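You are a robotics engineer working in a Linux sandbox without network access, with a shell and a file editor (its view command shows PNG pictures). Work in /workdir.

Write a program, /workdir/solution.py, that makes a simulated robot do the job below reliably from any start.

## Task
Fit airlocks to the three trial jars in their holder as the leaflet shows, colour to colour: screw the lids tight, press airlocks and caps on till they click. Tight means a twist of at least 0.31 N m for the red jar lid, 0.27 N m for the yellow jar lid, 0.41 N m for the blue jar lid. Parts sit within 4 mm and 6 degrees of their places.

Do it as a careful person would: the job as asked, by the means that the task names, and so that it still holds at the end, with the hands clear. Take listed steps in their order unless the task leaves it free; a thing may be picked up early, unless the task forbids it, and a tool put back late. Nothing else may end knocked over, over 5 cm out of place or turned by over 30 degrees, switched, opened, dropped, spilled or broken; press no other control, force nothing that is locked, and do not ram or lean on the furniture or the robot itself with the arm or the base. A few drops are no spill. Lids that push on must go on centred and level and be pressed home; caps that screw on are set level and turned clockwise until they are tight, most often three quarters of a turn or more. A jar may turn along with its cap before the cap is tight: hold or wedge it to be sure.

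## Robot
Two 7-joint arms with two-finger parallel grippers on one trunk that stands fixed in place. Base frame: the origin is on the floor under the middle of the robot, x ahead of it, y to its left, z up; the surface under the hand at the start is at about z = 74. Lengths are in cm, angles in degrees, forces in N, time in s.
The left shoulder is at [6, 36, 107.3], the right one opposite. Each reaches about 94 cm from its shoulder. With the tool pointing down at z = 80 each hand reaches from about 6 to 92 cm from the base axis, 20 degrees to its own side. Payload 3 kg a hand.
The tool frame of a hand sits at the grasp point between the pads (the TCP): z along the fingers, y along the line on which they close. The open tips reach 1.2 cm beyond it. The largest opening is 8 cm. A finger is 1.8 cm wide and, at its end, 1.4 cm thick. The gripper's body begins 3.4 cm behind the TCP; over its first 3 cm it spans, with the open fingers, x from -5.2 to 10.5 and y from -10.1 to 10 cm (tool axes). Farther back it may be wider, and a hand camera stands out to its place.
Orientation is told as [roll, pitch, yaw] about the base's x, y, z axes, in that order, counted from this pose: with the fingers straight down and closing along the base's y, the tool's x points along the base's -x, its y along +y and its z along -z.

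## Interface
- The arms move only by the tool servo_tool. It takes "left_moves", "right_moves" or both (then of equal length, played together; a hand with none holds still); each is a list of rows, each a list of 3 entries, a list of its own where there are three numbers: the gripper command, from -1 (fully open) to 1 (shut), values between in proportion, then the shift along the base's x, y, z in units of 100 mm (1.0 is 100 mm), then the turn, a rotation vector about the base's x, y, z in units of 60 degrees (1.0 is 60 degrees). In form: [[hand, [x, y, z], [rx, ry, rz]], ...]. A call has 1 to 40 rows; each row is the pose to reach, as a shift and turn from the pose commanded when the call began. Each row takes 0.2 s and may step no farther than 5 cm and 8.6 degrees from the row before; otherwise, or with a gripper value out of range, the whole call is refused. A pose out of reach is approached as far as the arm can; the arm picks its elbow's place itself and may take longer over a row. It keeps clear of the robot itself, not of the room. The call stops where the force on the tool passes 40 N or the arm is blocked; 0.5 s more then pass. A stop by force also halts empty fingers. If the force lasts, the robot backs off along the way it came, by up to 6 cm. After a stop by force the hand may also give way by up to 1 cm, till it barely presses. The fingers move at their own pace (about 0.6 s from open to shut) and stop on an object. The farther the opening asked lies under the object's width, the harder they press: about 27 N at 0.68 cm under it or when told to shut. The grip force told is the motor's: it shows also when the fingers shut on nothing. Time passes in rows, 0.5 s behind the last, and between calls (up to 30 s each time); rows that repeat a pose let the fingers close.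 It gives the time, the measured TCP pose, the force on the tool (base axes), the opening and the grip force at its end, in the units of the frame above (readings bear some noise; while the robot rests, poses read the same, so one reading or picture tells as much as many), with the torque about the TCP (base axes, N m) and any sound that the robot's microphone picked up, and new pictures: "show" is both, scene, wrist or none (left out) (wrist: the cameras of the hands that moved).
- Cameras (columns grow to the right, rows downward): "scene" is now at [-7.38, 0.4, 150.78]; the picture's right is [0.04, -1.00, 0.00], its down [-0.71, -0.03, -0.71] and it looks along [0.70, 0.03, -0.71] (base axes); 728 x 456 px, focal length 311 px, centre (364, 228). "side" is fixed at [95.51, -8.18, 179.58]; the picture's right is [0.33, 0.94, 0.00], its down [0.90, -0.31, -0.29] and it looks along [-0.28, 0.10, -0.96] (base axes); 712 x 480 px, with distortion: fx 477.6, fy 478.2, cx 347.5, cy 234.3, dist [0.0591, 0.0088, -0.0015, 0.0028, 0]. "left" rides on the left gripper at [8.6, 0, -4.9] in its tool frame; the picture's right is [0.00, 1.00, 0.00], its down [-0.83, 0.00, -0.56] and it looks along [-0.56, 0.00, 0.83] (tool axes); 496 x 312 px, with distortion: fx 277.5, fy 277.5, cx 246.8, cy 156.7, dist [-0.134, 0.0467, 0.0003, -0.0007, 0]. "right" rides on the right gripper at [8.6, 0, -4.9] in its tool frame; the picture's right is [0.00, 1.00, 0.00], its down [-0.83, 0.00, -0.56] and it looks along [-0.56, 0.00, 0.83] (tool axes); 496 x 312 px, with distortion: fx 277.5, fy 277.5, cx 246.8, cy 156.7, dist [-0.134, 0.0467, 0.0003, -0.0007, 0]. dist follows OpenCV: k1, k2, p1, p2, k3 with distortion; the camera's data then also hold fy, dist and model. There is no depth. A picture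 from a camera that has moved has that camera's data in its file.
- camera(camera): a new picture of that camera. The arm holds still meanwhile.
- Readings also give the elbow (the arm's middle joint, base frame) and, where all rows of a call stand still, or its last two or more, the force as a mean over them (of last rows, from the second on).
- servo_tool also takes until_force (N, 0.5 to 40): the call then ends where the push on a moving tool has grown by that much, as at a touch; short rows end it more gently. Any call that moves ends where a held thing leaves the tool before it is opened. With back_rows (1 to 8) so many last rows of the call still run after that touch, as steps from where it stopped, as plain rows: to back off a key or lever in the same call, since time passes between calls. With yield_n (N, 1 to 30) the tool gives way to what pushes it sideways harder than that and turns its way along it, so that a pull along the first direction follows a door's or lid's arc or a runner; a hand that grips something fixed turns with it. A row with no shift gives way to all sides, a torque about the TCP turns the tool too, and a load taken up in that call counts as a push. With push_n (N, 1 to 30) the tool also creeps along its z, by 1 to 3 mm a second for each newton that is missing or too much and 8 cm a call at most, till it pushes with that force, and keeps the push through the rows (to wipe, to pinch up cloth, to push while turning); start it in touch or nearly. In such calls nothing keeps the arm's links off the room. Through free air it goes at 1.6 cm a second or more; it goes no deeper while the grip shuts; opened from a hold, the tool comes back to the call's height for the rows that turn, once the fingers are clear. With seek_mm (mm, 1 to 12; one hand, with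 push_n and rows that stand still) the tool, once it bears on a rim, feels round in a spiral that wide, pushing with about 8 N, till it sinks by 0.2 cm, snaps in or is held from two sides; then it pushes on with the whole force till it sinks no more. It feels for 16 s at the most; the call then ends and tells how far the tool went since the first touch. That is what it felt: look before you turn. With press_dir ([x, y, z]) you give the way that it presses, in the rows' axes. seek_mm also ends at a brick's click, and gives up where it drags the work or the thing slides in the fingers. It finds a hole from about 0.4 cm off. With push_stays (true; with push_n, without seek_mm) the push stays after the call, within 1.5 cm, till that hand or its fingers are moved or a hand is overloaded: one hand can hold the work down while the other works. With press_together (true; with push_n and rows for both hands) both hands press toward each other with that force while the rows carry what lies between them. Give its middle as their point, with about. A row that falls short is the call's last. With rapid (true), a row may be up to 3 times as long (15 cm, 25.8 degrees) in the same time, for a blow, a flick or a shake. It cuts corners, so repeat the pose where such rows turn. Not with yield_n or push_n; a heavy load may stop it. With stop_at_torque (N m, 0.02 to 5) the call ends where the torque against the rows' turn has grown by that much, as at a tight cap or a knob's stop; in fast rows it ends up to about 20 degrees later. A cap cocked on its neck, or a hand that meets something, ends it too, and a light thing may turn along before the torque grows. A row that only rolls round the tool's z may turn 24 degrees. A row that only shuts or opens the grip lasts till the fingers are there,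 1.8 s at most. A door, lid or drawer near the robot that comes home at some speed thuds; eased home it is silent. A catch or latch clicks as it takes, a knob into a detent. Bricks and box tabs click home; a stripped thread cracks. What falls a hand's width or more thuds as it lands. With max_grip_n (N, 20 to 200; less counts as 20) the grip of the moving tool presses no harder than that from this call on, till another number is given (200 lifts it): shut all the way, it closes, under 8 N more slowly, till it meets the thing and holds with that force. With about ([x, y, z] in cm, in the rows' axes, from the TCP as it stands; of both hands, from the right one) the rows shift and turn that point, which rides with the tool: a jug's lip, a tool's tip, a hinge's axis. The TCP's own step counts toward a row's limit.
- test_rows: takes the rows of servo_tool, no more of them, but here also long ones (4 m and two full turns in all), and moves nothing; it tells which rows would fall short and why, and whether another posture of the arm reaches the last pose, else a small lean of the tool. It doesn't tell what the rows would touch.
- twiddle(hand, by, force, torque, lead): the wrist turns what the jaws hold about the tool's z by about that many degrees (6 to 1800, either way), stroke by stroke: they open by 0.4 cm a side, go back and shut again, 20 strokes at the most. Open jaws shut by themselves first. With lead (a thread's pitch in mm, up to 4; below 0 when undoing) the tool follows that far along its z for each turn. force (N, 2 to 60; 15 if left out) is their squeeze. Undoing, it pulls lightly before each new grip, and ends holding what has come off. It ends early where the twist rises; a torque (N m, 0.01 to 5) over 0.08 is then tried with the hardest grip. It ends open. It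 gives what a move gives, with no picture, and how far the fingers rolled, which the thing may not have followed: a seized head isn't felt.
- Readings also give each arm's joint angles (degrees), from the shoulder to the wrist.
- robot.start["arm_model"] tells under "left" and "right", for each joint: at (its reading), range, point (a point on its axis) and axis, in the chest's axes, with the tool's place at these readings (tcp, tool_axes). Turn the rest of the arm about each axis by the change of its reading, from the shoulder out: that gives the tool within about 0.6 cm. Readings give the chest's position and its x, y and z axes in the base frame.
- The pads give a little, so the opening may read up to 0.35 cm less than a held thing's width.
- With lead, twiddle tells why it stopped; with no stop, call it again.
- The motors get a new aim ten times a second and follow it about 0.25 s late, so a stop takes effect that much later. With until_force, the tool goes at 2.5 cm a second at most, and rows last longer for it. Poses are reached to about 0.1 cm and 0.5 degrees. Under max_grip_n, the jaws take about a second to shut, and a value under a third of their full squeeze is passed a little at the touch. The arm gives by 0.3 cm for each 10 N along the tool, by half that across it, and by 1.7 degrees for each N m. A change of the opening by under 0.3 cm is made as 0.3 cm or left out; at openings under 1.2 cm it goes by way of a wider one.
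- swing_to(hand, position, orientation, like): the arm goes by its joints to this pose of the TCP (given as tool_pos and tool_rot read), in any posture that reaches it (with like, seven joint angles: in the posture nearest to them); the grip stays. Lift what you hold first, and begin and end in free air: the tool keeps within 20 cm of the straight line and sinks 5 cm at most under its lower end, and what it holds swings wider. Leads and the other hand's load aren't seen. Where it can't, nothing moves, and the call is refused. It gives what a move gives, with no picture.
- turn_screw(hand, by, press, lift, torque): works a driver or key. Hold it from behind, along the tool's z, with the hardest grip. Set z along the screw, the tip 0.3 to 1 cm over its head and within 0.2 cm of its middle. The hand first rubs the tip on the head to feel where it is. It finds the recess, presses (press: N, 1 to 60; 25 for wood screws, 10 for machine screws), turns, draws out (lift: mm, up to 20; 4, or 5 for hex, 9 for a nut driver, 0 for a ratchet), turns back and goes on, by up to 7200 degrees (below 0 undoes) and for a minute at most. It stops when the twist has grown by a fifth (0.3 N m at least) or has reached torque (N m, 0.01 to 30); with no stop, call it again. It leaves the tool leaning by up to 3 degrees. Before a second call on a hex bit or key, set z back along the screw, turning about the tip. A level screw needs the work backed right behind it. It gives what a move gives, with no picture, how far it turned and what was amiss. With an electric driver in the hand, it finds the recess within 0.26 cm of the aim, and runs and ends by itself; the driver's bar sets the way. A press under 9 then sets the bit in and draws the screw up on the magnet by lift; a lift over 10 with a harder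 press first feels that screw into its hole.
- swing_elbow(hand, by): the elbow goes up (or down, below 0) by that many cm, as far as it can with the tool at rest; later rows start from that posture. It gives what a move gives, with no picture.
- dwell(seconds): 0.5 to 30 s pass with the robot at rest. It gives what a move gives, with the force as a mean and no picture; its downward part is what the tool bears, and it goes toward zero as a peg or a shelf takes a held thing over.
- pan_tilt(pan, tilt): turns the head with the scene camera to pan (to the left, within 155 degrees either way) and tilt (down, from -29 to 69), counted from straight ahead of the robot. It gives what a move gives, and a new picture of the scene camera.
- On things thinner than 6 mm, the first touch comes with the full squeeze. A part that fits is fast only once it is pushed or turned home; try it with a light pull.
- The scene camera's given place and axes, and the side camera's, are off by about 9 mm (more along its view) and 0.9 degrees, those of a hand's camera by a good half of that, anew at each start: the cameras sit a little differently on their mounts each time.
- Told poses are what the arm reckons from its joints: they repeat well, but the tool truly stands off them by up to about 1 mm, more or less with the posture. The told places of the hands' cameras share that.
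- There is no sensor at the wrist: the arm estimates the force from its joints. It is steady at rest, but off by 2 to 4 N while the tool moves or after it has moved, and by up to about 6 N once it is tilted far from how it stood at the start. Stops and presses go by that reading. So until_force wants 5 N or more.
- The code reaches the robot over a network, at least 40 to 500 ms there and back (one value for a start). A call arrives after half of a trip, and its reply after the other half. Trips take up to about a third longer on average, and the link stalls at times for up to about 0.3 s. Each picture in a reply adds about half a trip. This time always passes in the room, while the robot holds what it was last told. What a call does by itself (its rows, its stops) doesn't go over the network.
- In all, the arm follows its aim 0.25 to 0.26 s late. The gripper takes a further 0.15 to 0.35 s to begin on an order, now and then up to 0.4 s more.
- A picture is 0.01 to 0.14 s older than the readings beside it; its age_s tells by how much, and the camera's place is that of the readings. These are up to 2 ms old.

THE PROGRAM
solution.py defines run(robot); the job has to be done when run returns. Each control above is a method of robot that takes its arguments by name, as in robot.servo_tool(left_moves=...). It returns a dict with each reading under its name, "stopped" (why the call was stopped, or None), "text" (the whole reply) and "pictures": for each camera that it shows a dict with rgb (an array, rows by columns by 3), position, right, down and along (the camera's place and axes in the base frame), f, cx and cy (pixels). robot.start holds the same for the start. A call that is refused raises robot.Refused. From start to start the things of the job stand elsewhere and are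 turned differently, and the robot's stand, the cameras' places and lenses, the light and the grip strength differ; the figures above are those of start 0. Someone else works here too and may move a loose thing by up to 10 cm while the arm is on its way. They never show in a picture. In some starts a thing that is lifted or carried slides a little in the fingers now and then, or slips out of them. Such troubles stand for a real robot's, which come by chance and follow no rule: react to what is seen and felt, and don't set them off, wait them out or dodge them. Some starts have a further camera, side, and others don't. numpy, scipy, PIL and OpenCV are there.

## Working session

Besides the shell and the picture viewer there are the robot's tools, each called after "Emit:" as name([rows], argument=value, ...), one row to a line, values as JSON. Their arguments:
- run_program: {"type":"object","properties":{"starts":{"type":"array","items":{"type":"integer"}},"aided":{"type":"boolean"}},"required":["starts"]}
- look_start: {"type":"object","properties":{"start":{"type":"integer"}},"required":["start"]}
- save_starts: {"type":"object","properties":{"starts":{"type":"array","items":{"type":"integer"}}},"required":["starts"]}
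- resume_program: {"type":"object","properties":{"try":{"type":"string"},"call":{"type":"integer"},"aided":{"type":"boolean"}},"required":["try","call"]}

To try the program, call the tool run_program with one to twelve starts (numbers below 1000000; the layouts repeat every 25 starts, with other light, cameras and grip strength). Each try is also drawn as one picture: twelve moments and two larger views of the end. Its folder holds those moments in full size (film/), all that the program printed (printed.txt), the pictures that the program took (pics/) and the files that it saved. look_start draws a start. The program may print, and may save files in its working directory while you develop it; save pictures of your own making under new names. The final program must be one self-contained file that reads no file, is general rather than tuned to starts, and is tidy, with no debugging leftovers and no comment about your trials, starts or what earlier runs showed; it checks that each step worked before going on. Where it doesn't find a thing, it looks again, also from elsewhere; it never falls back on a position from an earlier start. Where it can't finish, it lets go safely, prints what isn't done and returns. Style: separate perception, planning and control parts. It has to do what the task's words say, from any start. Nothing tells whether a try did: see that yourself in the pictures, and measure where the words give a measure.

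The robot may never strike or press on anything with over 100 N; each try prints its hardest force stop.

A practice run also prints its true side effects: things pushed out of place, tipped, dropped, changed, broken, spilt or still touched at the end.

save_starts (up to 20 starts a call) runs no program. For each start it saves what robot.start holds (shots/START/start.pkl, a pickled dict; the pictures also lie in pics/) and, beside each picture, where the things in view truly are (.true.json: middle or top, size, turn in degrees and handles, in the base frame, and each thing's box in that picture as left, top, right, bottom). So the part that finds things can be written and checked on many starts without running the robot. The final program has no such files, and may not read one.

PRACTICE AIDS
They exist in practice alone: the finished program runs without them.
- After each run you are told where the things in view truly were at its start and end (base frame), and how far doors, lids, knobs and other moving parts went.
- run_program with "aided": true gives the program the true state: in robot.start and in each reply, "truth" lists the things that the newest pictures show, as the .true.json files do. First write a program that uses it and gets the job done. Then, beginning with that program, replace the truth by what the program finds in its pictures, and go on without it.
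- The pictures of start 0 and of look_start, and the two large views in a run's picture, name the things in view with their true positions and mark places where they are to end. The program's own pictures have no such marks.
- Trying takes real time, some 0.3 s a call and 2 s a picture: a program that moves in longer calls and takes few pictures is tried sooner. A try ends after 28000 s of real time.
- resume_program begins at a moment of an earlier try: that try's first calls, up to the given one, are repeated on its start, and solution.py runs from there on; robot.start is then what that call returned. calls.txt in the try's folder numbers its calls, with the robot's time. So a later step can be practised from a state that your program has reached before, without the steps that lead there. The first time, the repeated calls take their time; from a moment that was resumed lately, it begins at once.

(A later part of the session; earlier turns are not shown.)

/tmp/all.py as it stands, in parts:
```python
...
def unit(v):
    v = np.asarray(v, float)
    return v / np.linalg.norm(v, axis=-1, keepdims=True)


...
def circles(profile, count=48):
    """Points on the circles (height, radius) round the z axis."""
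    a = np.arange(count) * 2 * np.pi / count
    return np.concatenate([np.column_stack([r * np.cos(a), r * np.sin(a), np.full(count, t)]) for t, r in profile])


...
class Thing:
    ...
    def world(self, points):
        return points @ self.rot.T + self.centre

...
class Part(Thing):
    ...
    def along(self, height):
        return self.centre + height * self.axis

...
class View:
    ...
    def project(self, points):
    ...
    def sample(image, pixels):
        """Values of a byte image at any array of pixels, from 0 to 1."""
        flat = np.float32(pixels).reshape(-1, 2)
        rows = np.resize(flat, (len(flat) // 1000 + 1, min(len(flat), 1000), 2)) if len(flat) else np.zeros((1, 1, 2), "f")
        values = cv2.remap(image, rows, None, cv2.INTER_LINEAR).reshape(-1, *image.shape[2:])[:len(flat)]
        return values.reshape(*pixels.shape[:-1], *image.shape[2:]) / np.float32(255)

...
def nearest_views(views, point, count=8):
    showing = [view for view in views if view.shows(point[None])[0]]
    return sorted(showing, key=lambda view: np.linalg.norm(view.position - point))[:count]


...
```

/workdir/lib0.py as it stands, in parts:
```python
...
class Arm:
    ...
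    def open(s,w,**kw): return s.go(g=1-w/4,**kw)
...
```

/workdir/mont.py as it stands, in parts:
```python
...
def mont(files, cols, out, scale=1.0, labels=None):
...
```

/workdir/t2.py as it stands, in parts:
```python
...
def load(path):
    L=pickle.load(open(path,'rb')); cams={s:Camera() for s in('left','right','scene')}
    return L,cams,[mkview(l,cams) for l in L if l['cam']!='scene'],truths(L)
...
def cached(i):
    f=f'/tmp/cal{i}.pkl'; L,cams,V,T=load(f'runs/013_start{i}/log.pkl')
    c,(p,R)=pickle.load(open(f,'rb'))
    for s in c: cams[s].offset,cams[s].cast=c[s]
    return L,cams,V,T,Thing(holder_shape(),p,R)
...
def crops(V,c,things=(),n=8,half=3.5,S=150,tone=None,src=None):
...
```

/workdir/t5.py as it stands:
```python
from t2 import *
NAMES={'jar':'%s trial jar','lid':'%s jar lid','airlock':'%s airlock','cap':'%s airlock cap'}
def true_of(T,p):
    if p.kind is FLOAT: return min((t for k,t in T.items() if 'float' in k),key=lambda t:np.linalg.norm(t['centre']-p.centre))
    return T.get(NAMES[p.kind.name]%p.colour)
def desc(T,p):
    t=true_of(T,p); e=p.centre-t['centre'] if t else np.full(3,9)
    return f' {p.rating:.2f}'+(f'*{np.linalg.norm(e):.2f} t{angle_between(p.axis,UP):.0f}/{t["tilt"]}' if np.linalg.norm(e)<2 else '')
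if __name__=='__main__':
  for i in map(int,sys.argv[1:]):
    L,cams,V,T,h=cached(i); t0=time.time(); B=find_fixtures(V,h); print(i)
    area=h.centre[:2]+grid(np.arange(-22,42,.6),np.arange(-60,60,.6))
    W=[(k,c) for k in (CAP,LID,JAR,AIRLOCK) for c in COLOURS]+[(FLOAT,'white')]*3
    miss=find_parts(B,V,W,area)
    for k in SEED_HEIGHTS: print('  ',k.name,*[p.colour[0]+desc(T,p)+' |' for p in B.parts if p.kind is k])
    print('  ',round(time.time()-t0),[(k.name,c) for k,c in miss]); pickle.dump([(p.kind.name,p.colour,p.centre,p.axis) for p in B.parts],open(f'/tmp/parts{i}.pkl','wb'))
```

View /workdir/v/a.png

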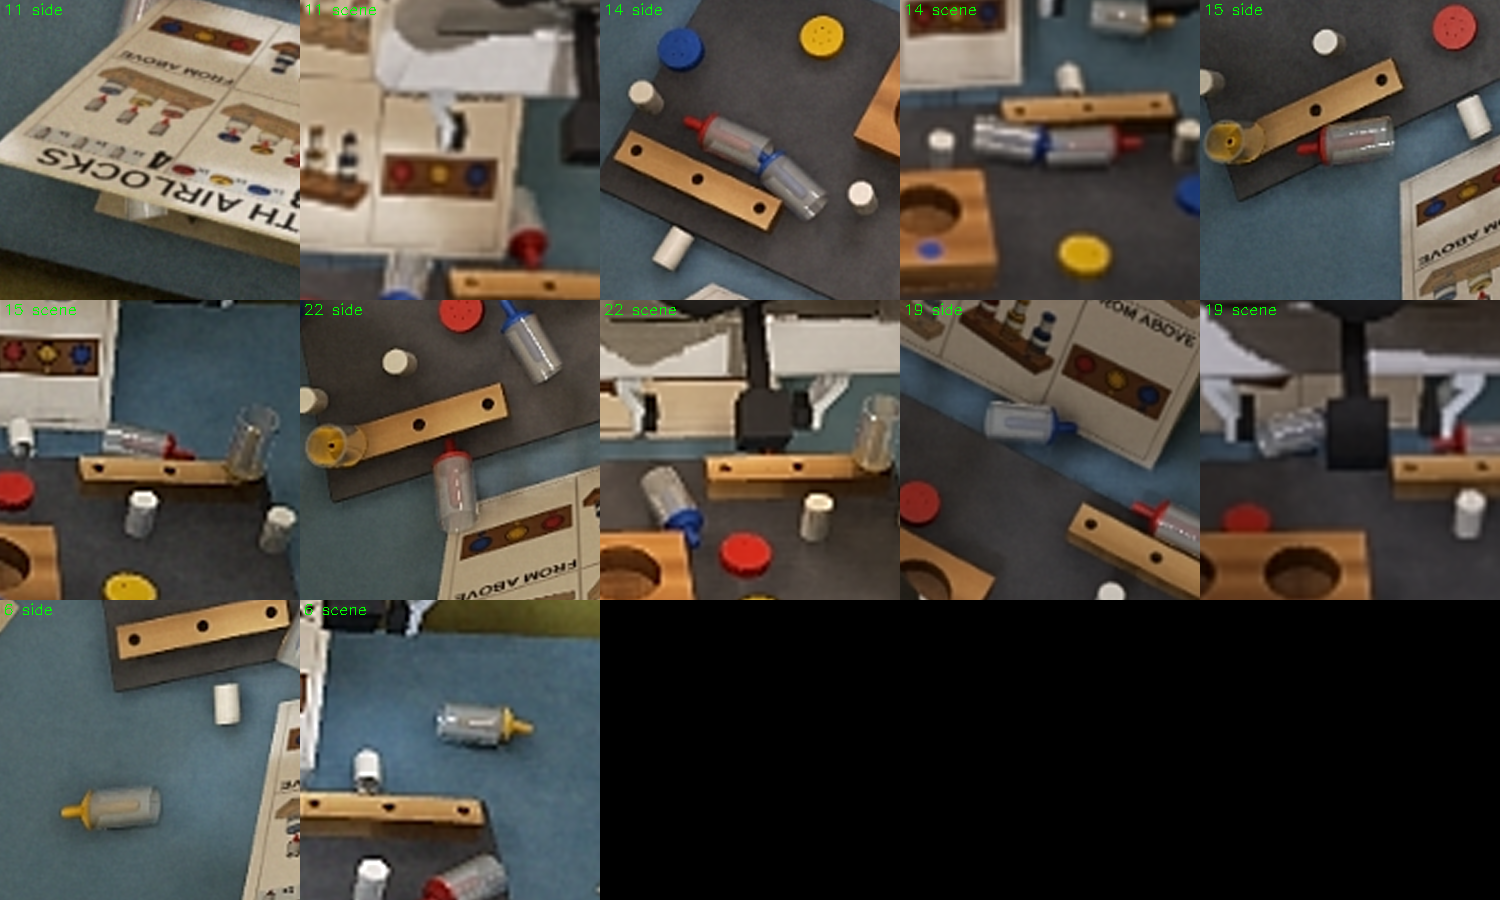

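```bash
cd /workdir
cat > t1.py <<'E'
from t5 import *
ims=[]
for i in (0,1,2,3,5,20):
    L,cams,V,T,h=cached(i)
    for k,c,p,a in pickle.load(open(f'/tmp/parts{i}.pkl','rb')):
        if k!='float' or (a[2]>.9 and i not in(0,20)): continue
        f=Part.at(FLOAT,'white',p,a); out=''; row=[]
        for s in(1,-1):
            e=f.along(1.65*s); vs=[v for v in nearest_views(V,e,12) if unit(v.position-e)@a*s>.25][:4]; r=[]
            for v in vs:
                mid=v.sample(v.smooth,v.project(f.world(circles([(1.65*s,.45)],8)))).mean()
                ref=v.sample(v.smooth,v.project(f.centre+1.05*UP+np.outer([-1,0,1],a))).mean() if a[2]<.9 else np.percentile(v.smooth,90)/255
                r.append(f'{mid/ref:.2f}@{unit(v.position-e)@a*s:.1f}')
            out+=f' {s}: '+' '.join(r); row+=crops(vs,e,half=2,n=3,S=90)
        print(i,out); ims+=row
mont(ims,12,'v/a.png')
E
rm -f v/a.png; python t1.py; df -h /workdir | tail -1
```

```text
0  1: 1.17@1.0 1.71@0.8 1.13@1.0 1.13@0.7 -1: 
0  1:  -1: 0.42@0.3 0.24@0.7 inf@0.7 0.53@0.7
0  1:  -1: 0.33@0.5 0.41@0.7 0.28@0.6 0.33@0.6
1  1: 0.39@0.3 -1: 0.32@0.3 0.14@0.7 0.19@0.9
2  1:  -1: 0.34@0.5 0.14@0.8 0.24@0.7 0.24@0.8
5  1: 0.50@0.6 0.54@0.3 0.76@0.4 0.51@0.6 -1: 0.40@0.5 0.17@0.3
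5  1: 0.26@0.3 8.07@0.3 inf@0.3 0.36@0.5 -1: 0.44@0.3
20  1: 1.75@0.9 1.04@0.9 1.14@0.9 1.09@0.6 -1: 
20  1: 0.32@0.5 0.31@0.3 inf@0.6 0.15@0.6 -1: 
20  1:  -1: 0.24@0.3 0.24@0.5 0.13@0.6 0.24@0.7
/dev/vda        252G  1.8G   80G   3% //workdir/t1.py:13: RuntimeWarning: divide by zero encountered in scalar divide
  r.append(f'{mid/ref:.2f}@{unit(v.position-e)@a*s:.1f}')
```

View /workdir/v/a.png

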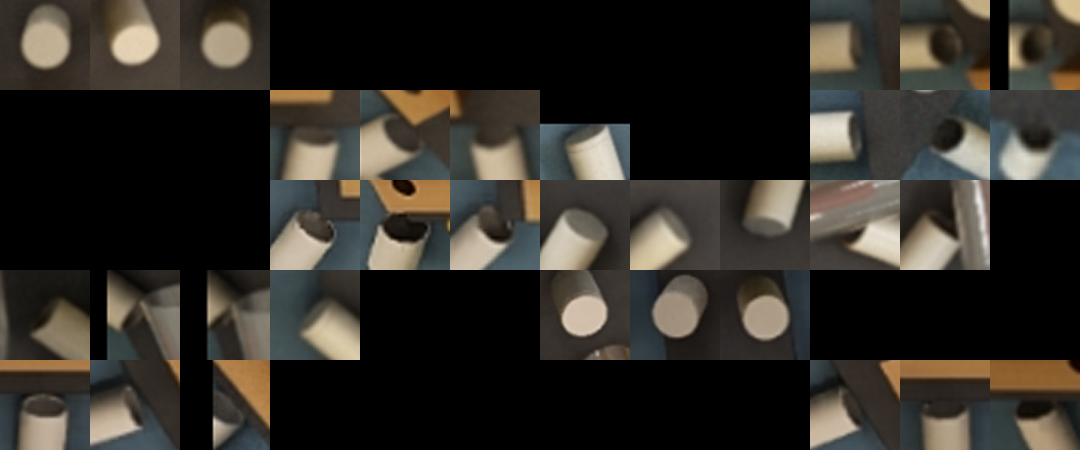

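```bash
cd /workdir && wc -l src/*.py
```

```text
run017: seek_mm did NOT find grommet from 0.36/0.5/0.75 offset (16 s each) -> use vision + own tapping. Disturbance: yellow cap was moved 7.5cm while hand approached it.
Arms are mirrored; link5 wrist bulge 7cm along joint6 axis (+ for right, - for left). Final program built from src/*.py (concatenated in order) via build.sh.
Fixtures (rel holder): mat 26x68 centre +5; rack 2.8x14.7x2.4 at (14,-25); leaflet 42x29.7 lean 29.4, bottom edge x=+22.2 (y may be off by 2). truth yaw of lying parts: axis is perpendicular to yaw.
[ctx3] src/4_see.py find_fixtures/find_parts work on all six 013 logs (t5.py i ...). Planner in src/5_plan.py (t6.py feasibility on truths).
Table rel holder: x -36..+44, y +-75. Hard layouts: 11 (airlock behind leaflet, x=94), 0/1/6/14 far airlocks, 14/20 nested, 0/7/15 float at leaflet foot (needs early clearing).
   79 src/0_base.py
  216 src/1_kit.py
  111 src/2_view.py
  150 src/3_fit.py
  195 src/4_see.py
  160 src/5_room.py
  179 src/6_plan.py
 1090 total
```

```bash
cd /workdir && cat src/0_base.py src/1_kit.py src/2_view.py
```

```text
"""Fits lids, airlocks, floats and caps to three trial jars in their holder.

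Lengths are in cm, angles in degrees unless said otherwise, all in the robot's base frame.
The file runs from geometry and the kit's shapes over perception, planning and control to the job.
"""
import warnings
from copy import copy
from dataclasses import dataclass, field, replace
from functools import cache, cached_property, partial
from itertools import pairwise, product

import cv2
import numpy as np
from scipy.optimize import least_squares
from scipy.spatial import cKDTree
from scipy.spatial.transform import Rotation as Rot

# ======================================================================== geometry

X, Y, UP = np.eye(3)
TOOL_DOWN = np.diag([-1.0, 1.0, -1.0])
HALF_ROLL = np.diag([-1.0, -1.0, 1.0])


def unit(v):
    v = np.asarray(v, float)
    return v / np.linalg.norm(v, axis=-1, keepdims=True)


def orthonormal(m):
    u, _, vt = np.linalg.svd(m)
    return u @ vt


def turn(axis, degrees):
    """Rotation matrices about an axis."""
    return Rot.from_rotvec(np.multiply.outer(np.radians(degrees), axis)).as_matrix()


def angle_between(a, b):
    return np.degrees(np.arccos(np.clip(np.sum(a * b, -1), -1, 1)))


def frame_along(axis):
    """Axes whose z is the given direction."""
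    x = unit(np.cross(Y if abs(axis[1]) < 0.9 else X, axis))
    return np.column_stack([x, np.cross(axis, x), axis])


def tool_axes(heading, lean=0.0):
    """A tool that points down, its fingers leaning toward the heading, its camera behind them."""
    return turn(UP, heading) @ turn(Y, -lean) @ TOOL_DOWN


def directions(count, lowest=-1.0):
    """Evenly spread unit vectors, from straight up down to the given z."""
    k = np.arange(count)
    z = np.linspace(1, lowest, count)
    return np.column_stack([np.sqrt(1 - z * z) * np.cos(2.4 * k), np.sqrt(1 - z * z) * np.sin(2.4 * k), z])


def grid(*ranges):
    return np.stack(np.meshgrid(*ranges, indexing="ij"), -1).reshape(-1, len(ranges))


def corners(low, high):
    return grid(*zip(low, high)).astype(float)


def circles(profile, count=48):
    """Points on the circles (height, radius) round the z axis."""
    a = np.arange(count) * 2 * np.pi / count
    return np.concatenate([np.column_stack([r * np.cos(a), r * np.sin(a), np.full(count, t)]) for t, r in profile])


def ramp(value, low, high):
    return np.clip((value - low) / (high - low), 0, 1)


# ======================================================================== shapes

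@dataclass(eq=False)
class Shape:
    """Points on a thing's edges. Each is part of its outline when one of its two faces is seen."""
    point: np.ndarray
    tangent: np.ndarray
    faces: np.ndarray
    outward: np.ndarray
    tone: np.ndarray  # how the thing looks inside that edge; "any" for glass and for creases

    def __add__(self, other):
        return Shape(*(np.concatenate([a, b]) for a, b in zip(vars(self).values(), vars(other).values())))

    def __getitem__(self, index):
        return Shape(*(values[index] for values in vars(self).values()))

    def moved(self, shift):
        return replace(self, point=self.point + shift)

    def outline(self, centre, rots, eye):
        """For each of the rotations: its index, the outline's points, their normals and tones."""
        rays = ((eye - centre) @ rots)[:, None] - self.point
        seen = np.einsum("mnk,nfk->mnf", rays, self.faces) > 0
        which, k = np.nonzero(seen[..., 0] != seen[..., 1])
        normal = unit(np.cross(self.tangent[k], rays[which, k]))
        normal *= np.where(np.sum(normal * self.outward[k], 1) < 0, -1, 1)[:, None]
        points, normal = np.einsum("nij,snj->sni", rots[which], np.stack([self.point[k], normal]))
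        return which, points + centre, normal, self.tone[k]


def lathe(tone, profile, step=0.4, solid=True):
    """A convex round body from its profile of (height, radius); a sleeve where it isn't solid."""
    def spin(pair, a):
        return np.column_stack([pair[1] * np.cos(a), pair[1] * np.sin(a), np.full(len(a), pair[0])])

    profile = np.array(profile, float)
    slopes = np.diff(profile, axis=0)
    normals = np.vstack([[-solid, 0], unit(slopes[:, ::-1] * [-1, 1]), [solid, 0]])
    pieces = []
    for k, circle in enumerate(profile):
        a = np.linspace(0, 2 * np.pi, max(6, int(2 * np.pi * circle[1] / step)), endpoint=False)
        out = normals[k] + normals[k + 1] if solid else (2 * bool(k) - 1, 0)
        pieces.append((spin(circle, a), spin((0, 1), a + np.pi / 2),
                       np.stack([spin(normals[k], a), spin(normals[k + 1], a)], 1), spin(out, a)))
    a, half = np.arange(32) * np.pi / 16, np.pi / 32
    for start, slope, normal in zip(profile, slopes, normals[1:]):
        count = int(np.hypot(*slope) / step)
        pieces += [(spin(start + slope * (j + 0.5) / count, a), spin(unit(slope), a),
                    np.stack([spin(normal, a - half), spin(normal, a + half)], 1), spin(normal, a))
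                   for j in range(count)]
    point, *rest = map(np.concatenate, zip(*pieces))
    return Shape(point, *rest, np.full(len(point), tone, "U6"))


def crease(height, radius, step=0.4):
    """The rim of an end face: it shows all round wherever that face is seen."""
    point = circles([(height, radius)], int(2 * np.pi * radius / step))
    outward = point * [1, 1, 0] / radius
    faces = np.tile([np.sign(height) * UP, 0 * UP], (len(point), 1, 1))
    return Shape(point, np.cross(UP, outward), faces, outward, np.full(len(point), "any", "U6"))


def block(tone, size, step=1.0):
    """A box about its middle."""
    pieces = []
    for along, first, second in product(range(3), (-1, 1), (-1, 1)):
        tangent, a, b = np.roll(np.eye(3), -along, 0) * [[1], [first], [second]]
        count = max(1, int(size[along] / step))
        pieces += [(((k + 0.5) / count - 0.5) * size * tangent + (a + b) * size / 2, tangent, (a, b), a + b)
                   for k in range(count)]
    return Shape(*map(np.array, zip(*pieces)), np.full(len(pieces), tone, "U6"))


@dataclass(eq=False)
class Thing:
    shape: Shape
    centre: np.ndarray
    rot: np.ndarray
    rating: float = 0.0

    def world(self, points):
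        return points @ self.rot.T + self.centre

    def local(self, points):
        return (points - self.centre) @ self.rot


# ======================================================================== the kit

COLOURS = ("red", "yellow", "blue")
TIGHT = {"red": 0.31, "yellow": 0.27, "blue": 0.41}  # N m
TABLE = 74.0
MAT_SIZE = np.array([25.9, 67.9, 1.0])
HOLDER_SIZE = np.array([10.4, 29.0, 3.6])
RACK_SIZE = np.array([2.8, 14.6, 2.4])
LEAFLET_SIZE = np.array([0.2, 42.0, 29.7])
LEAFLET_LEAN, WALL_BEHIND_LEAFLET = 29.5, 13.5
HOLE_RADIUS, HOLE_DEPTH = 2.94, 2.6
HOLES = {c: np.array([0.7, y, 1.8]) for c, y in zip(COLOURS, (9.5, 0.0, -9.5))}  # in the holder's frame


def holder_shape():
    dots = (lathe(c, ((0, 0.9), (0.01, 0.9))).moved(hole - 4.4 * X) for c, hole in HOLES.items())
    return sum(dots, block("wood", HOLDER_SIZE))


@dataclass(frozen=True, eq=False)
class Kind:
    """A round part. Profiles are (height over its middle, radius), as it stands when fitted."""
    name: str
    profile: tuple
    marks: tuple  # what shows of it: (tone, or None for its colour; profile; whether solid)
    rims: tuple
    patch: float  # the size of its coloured patch
    anchor: float = 0.0  # the height at which that patch is centred

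    @cache
    def shape(self, colour, step=0.4):
        first, *rest = (lathe(tone or colour, profile, step, solid) for tone, profile, solid in self.marks)
        return sum(rest + [crease(*rim, step) for rim in self.rims], first)

    @property
    def half(self):
        return self.profile[-1][0]

    @property
    def widest(self):
        return max(radius for _, radius in self.profile)

    def reach_down(self, axis_z):
        """How far its lowest point lies under its middle, by the z of its axis."""
        height, radius = np.transpose(self.profile)
        axis_z = np.asarray(axis_z)[..., None]
        return np.max(radius * np.sqrt(np.clip(1 - axis_z ** 2, 0, 1)) - height * axis_z, -1)


GLASS = ((-5.4, 2.5), (-5.1, 2.8), (3.0, 2.8), (4.0, 2.35), (5.4, 2.35))
JAR = Kind("jar", GLASS, marks=((None, ((-0.9, 2.83), (1.67, 2.83)), False), ("any", GLASS, True)),
           rims=(), patch=3.5, anchor=0.4)
LID = Kind("lid", ((-0.95, 2.75), (0.65, 2.75), (0.66, 0.95), (0.95, 0.95)),
           marks=((None, ((-0.92, 2.68), (0.59, 2.69)), True), ("black", ((0.63, 0.94), (0.88, 0.93)), True)),
           rims=((0.62, 2.6),), patch=4.5)
AIRLOCK = Kind("airlock", ((-3.9, 0.45), (-2.2, 0.45), (-1.7, 1.65), (3.9, 1.65)),
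               marks=((None, ((-3.85, 0.43), (-2.2, 0.43)), True),
                      (None, ((-2.2, 0.6), (-1.7, 1.62), (-1.55, 1.62)), True),
                      ("any", ((-2.2, 0.6), (-1.7, 1.62), (3.85, 1.62)), True)),
               rims=(), patch=1.8, anchor=-1.9)
FLOAT = Kind("float", ((-1.65, 1.05), (1.65, 1.05)), marks=((None, ((-1.62, 1.03), (1.65, 1.04)), True),),
             rims=((1.65, 1.03), (-1.62, 1.0)), patch=1.8)
CAP = Kind("cap", ((-0.6, 1.95), (0.6, 1.95)), marks=((None, ((-0.58, 1.89), (0.57, 1.9)), True),),
           rims=((0.58, 1.88),), patch=3.2)
SEATS = {JAR: 2.8, LID: 8.0, AIRLOCK: 11.0, FLOAT: 12.2, CAP: 14.6}  # fitted middles, over the holder's top


@dataclass(eq=False)
class Part(Thing):
    kind: Kind = None
    colour: str = None

    @classmethod
    def at(cls, kind, colour, centre, axis):
        return cls(kind.shape(colour), np.array(centre, float), frame_along(unit(axis)), 0.0, kind, colour)

    @property
    def axis(self):
        return self.rot[:, 2]

    def along(self, height):
        return self.centre + height * self.axis

    def distance(self, points):
        """How far the points lie outside of it; below 0 inside."""
        local = self.local(points)
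        radius, height = np.hypot(local[..., 0], local[..., 1]), local[..., 2]
        near = np.inf
        for (low, first), (high, second) in pairwise(self.kind.profile):
            out, over = radius - max(first, second), np.maximum(low - height, height - high)
            near = np.minimum(near, np.where((out > 0) & (over > 0), np.hypot(out, over), np.maximum(out, over)))
        return near

    def hull(self, margin=0.0):
        return self.world(circles([(t + np.sign(t) * margin, r + margin) for t, r in self.kind.profile], 16))

    def flipped(self):
        """End for end, with its colour in the same place."""
        return replace(self, centre=self.along(2 * self.kind.anchor), rot=self.rot * [1, -1, -1])

    def __str__(self):
        return f"{self.colour} {self.kind.name}"


# ======================================================================== the hand

# Boxes (low corner, high corner) in the tool frame; a finger's y counts from its pad.
FINGER = np.array([[[-0.9, 0, 0.3], [0.9, 1.6, 1.2]], [[-0.9, 0, -0.9], [0.9, 2.0, 0.3]],
                   [[-1.1, 0, -3.4], [1.1, 2.6, -0.9]]])
PALM = np.array([[[-2.2, -10.1, -7.0], [2.2, 10.1, -3.4]], [[-3.2, -10.3, -14.5], [3.2, 10.3, -7.0]],
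                 [[-5.3, -1.8, -7.6], [-2.2, 1.8, -4.0]], [[7.8, -1.5, -7.8], [11.1, 1.5, -4.2]],
                 [[2.2, -0.8, -8.2], [8.0, 0.8, -6.0]], [[-4.6, -4.6, -20.0], [4.6, 4.6, -10.5]]])
LENS, SIGHT = np.array([8.6, 0, -4.9]), unit([-0.56, 0, 0.83])


def finger_boxes(opening):
    one = FINGER + opening / 2 * Y
    return np.concatenate([one, np.sort(one * [1, -1, 1], axis=1)])


def pad_shape(opening):
    """The tip and the back of each black pad, on the side that faces the camera."""
    tips = [((0.88, side * (opening / 2 + y), 0.93), Y, UP) for side in (-1, 1) for y in np.linspace(0.25, 0.7, 6)]
    backs = [((0.88, side * (opening / 2 + 0.92), z), UP, side * Y) for side in (-1, 1) for z in np.linspace(0, 0.7, 6)]
    point, tangent, outward = map(np.array, zip(*tips, *backs))
    return Shape(point, tangent, np.tile([X, 0 * X], (len(point), 1, 1)), outward, np.full(len(point), "black"))


# ======================================================================== perception: pictures

@dataclass
class Camera:
    """What a camera is found to differ by from its told data."""
    offset: np.ndarray = field(default_factory=lambda: np.zeros(6))  # shift and turn (radians), own axes
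    cast: np.ndarray = field(default_factory=lambda: np.zeros(2))


class View:
    """One picture, with the geometry and the colour tones of its pixels."""

    def __init__(self, picture, camera, tool=None, opening=0.0):
        self.rgb, self.camera, self.tool, self.opening = picture["rgb"], camera, tool, opening
        self.told_position = np.array(picture["position"], float)
        self.told_axes = orthonormal(np.array([picture["right"], picture["down"], picture["along"]]).T)
        self.focal = np.array([picture["f"], picture.get("fy", picture["f"])], float)
        self.middle = np.array([picture["cx"], picture["cy"]]) - 0.5
        self.dist = np.array(picture.get("dist", np.zeros(5)), float)
        self.smooth = cv2.GaussianBlur(self.rgb, (0, 0), 0.7)

    @property
    def position(self):
        return self.told_position + self.told_axes @ self.camera.offset[:3]

    @property
    def axes(self):
        return self.told_axes @ Rot.from_rotvec(self.camera.offset[3:]).as_matrix()

    def from_tool(self):
        """The same picture in the frame of the tool that carries its camera."""
        view, (position, rot) = copy(self), self.tool
        view.told_position, view.told_axes = (self.told_position - position) @ rot, rot.T @ self.told_axes
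        return view

    def depth(self, points):
        return (points - self.position) @ self.axes[:, 2]

    def project(self, points):
        local = (points - self.position) @ self.axes
        x, y = np.moveaxis(np.clip(local[..., :2] / np.maximum(local[..., 2:], 1e-3), -3, 3), -1, 0)
        k1, k2, p1, p2, k3 = self.dist
        r = x * x + y * y
        bend = 1 + r * (k1 + r * (k2 + r * k3))
        return self.middle + self.focal * np.stack([x * bend + 2 * p1 * x * y + p2 * (r + 2 * x * x),
                                                    y * bend + 2 * p2 * x * y + p1 * (r + 2 * y * y)], -1)

    def on_level(self, pixels, z):
        """Where the rays through the pixels meet a height."""
        flat = ((np.array(pixels, float) - self.middle) / self.focal).reshape(-1, 1, 2)
        flat = cv2.undistortPointsIter(flat, np.eye(3), self.dist, None, None, (3, 20, 1e-8)).reshape(-1, 2)
        rays = np.column_stack([flat, np.ones(len(flat))]) @ self.axes.T
        return self.position + rays * ((z - self.position[2]) / np.minimum(rays[:, 2], -1e-3))[:, None]

    def shows(self, points):
        return self.sample(self.clear, self.project(points)) > 0.5

    def mask(self, hulls):
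        """The pixels that the convex hulls of some point sets cover."""
        image = np.zeros(self.rgb.shape[:2], np.uint8)
        for points in hulls:
            if self.depth(points).min() > 0.5:
                cv2.fillConvexPoly(image, cv2.convexHull(np.int32(self.project(points) + 0.5)), 255)
        return image

    def without(self, hulls):
        """The same picture with the pixels of some things left out."""
        view = copy(self)
        view.tones, view.clear = self.tones, self.clear & ~self.mask(hulls)
        return view

    @cached_property
    def clear(self):
        """The pixels that the hand's own fingers leave free."""
        boxes = finger_boxes(self.opening) if self.tool else ()
        image = 255 - self.mask(corners(*box) @ self.tool[1].T + self.tool[0] for box in boxes)
        image[[0, -1]] = image[:, [0, -1]] = 0
        return cv2.erode(image, np.ones((5, 5), np.uint8))

    @staticmethod
    def sample(image, pixels):
        """Values of a byte image at any array of pixels, from 0 to 1."""
        flat = np.float32(pixels).reshape(-1, 2)
        rows = np.resize(flat, (len(flat) // 1000 + 1, min(len(flat), 1000), 2)) if len(flat) else np.zeros((1, 1, 2), "f")
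        values = cv2.remap(image, rows, None, cv2.INTER_LINEAR).reshape(-1, *image.shape[2:])[:len(flat)]
        return values.reshape(*pixels.shape[:-1], *image.shape[2:]) / np.float32(255)

    def chroma(self):
        """Log red over green, log blue over green, and log brightness."""
        red, green, blue = cv2.split(np.log(cv2.GaussianBlur(np.float32(self.rgb), (0, 0), 1.0) + 4))
        return red - green - self.camera.cast[0], blue - green - self.camera.cast[1], (red + green + blue) / 3

    @cached_property
    def tones(self):
        """How much each pixel looks like each tone."""
        u, v, light = self.chroma()
        grey = ramp(np.hypot(u, v + 0.04), 0.3, 0.14)
        light = light - np.log(np.clip(np.percentile(self.smooth[::4, ::4, 1], 70), 80, 140))
        tones = {
            "red": ramp(u - np.abs(v), 0.1, 0.6),
            "yellow": ramp(-v - 2.2 * np.abs(u), 0.12, 0.55) * ramp(u - 0.15 * v, 0.17, 0.24),
            "blue": ramp(v - 0.6 * np.abs(u), 0.06, 0.22),
            "wood": ramp(u, 0.1, 0.2) * ramp(-v - u, -0.05, 0.1) * ramp(-v - 2.2 * u, 0.45, 0.2),
            "warm": ramp(u - v, 0.2, 0.32),
            "white": grey * ramp(light, -0.7, 0.4),
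            "mat": grey * ramp(light, 0.0, -0.3),
            "black": ramp(light, -0.4, -1.3) * ramp(np.hypot(u, v), 0.9, 0.5),
        }
        return {name: np.uint8(255 * value) for name, value in tones.items()}
```

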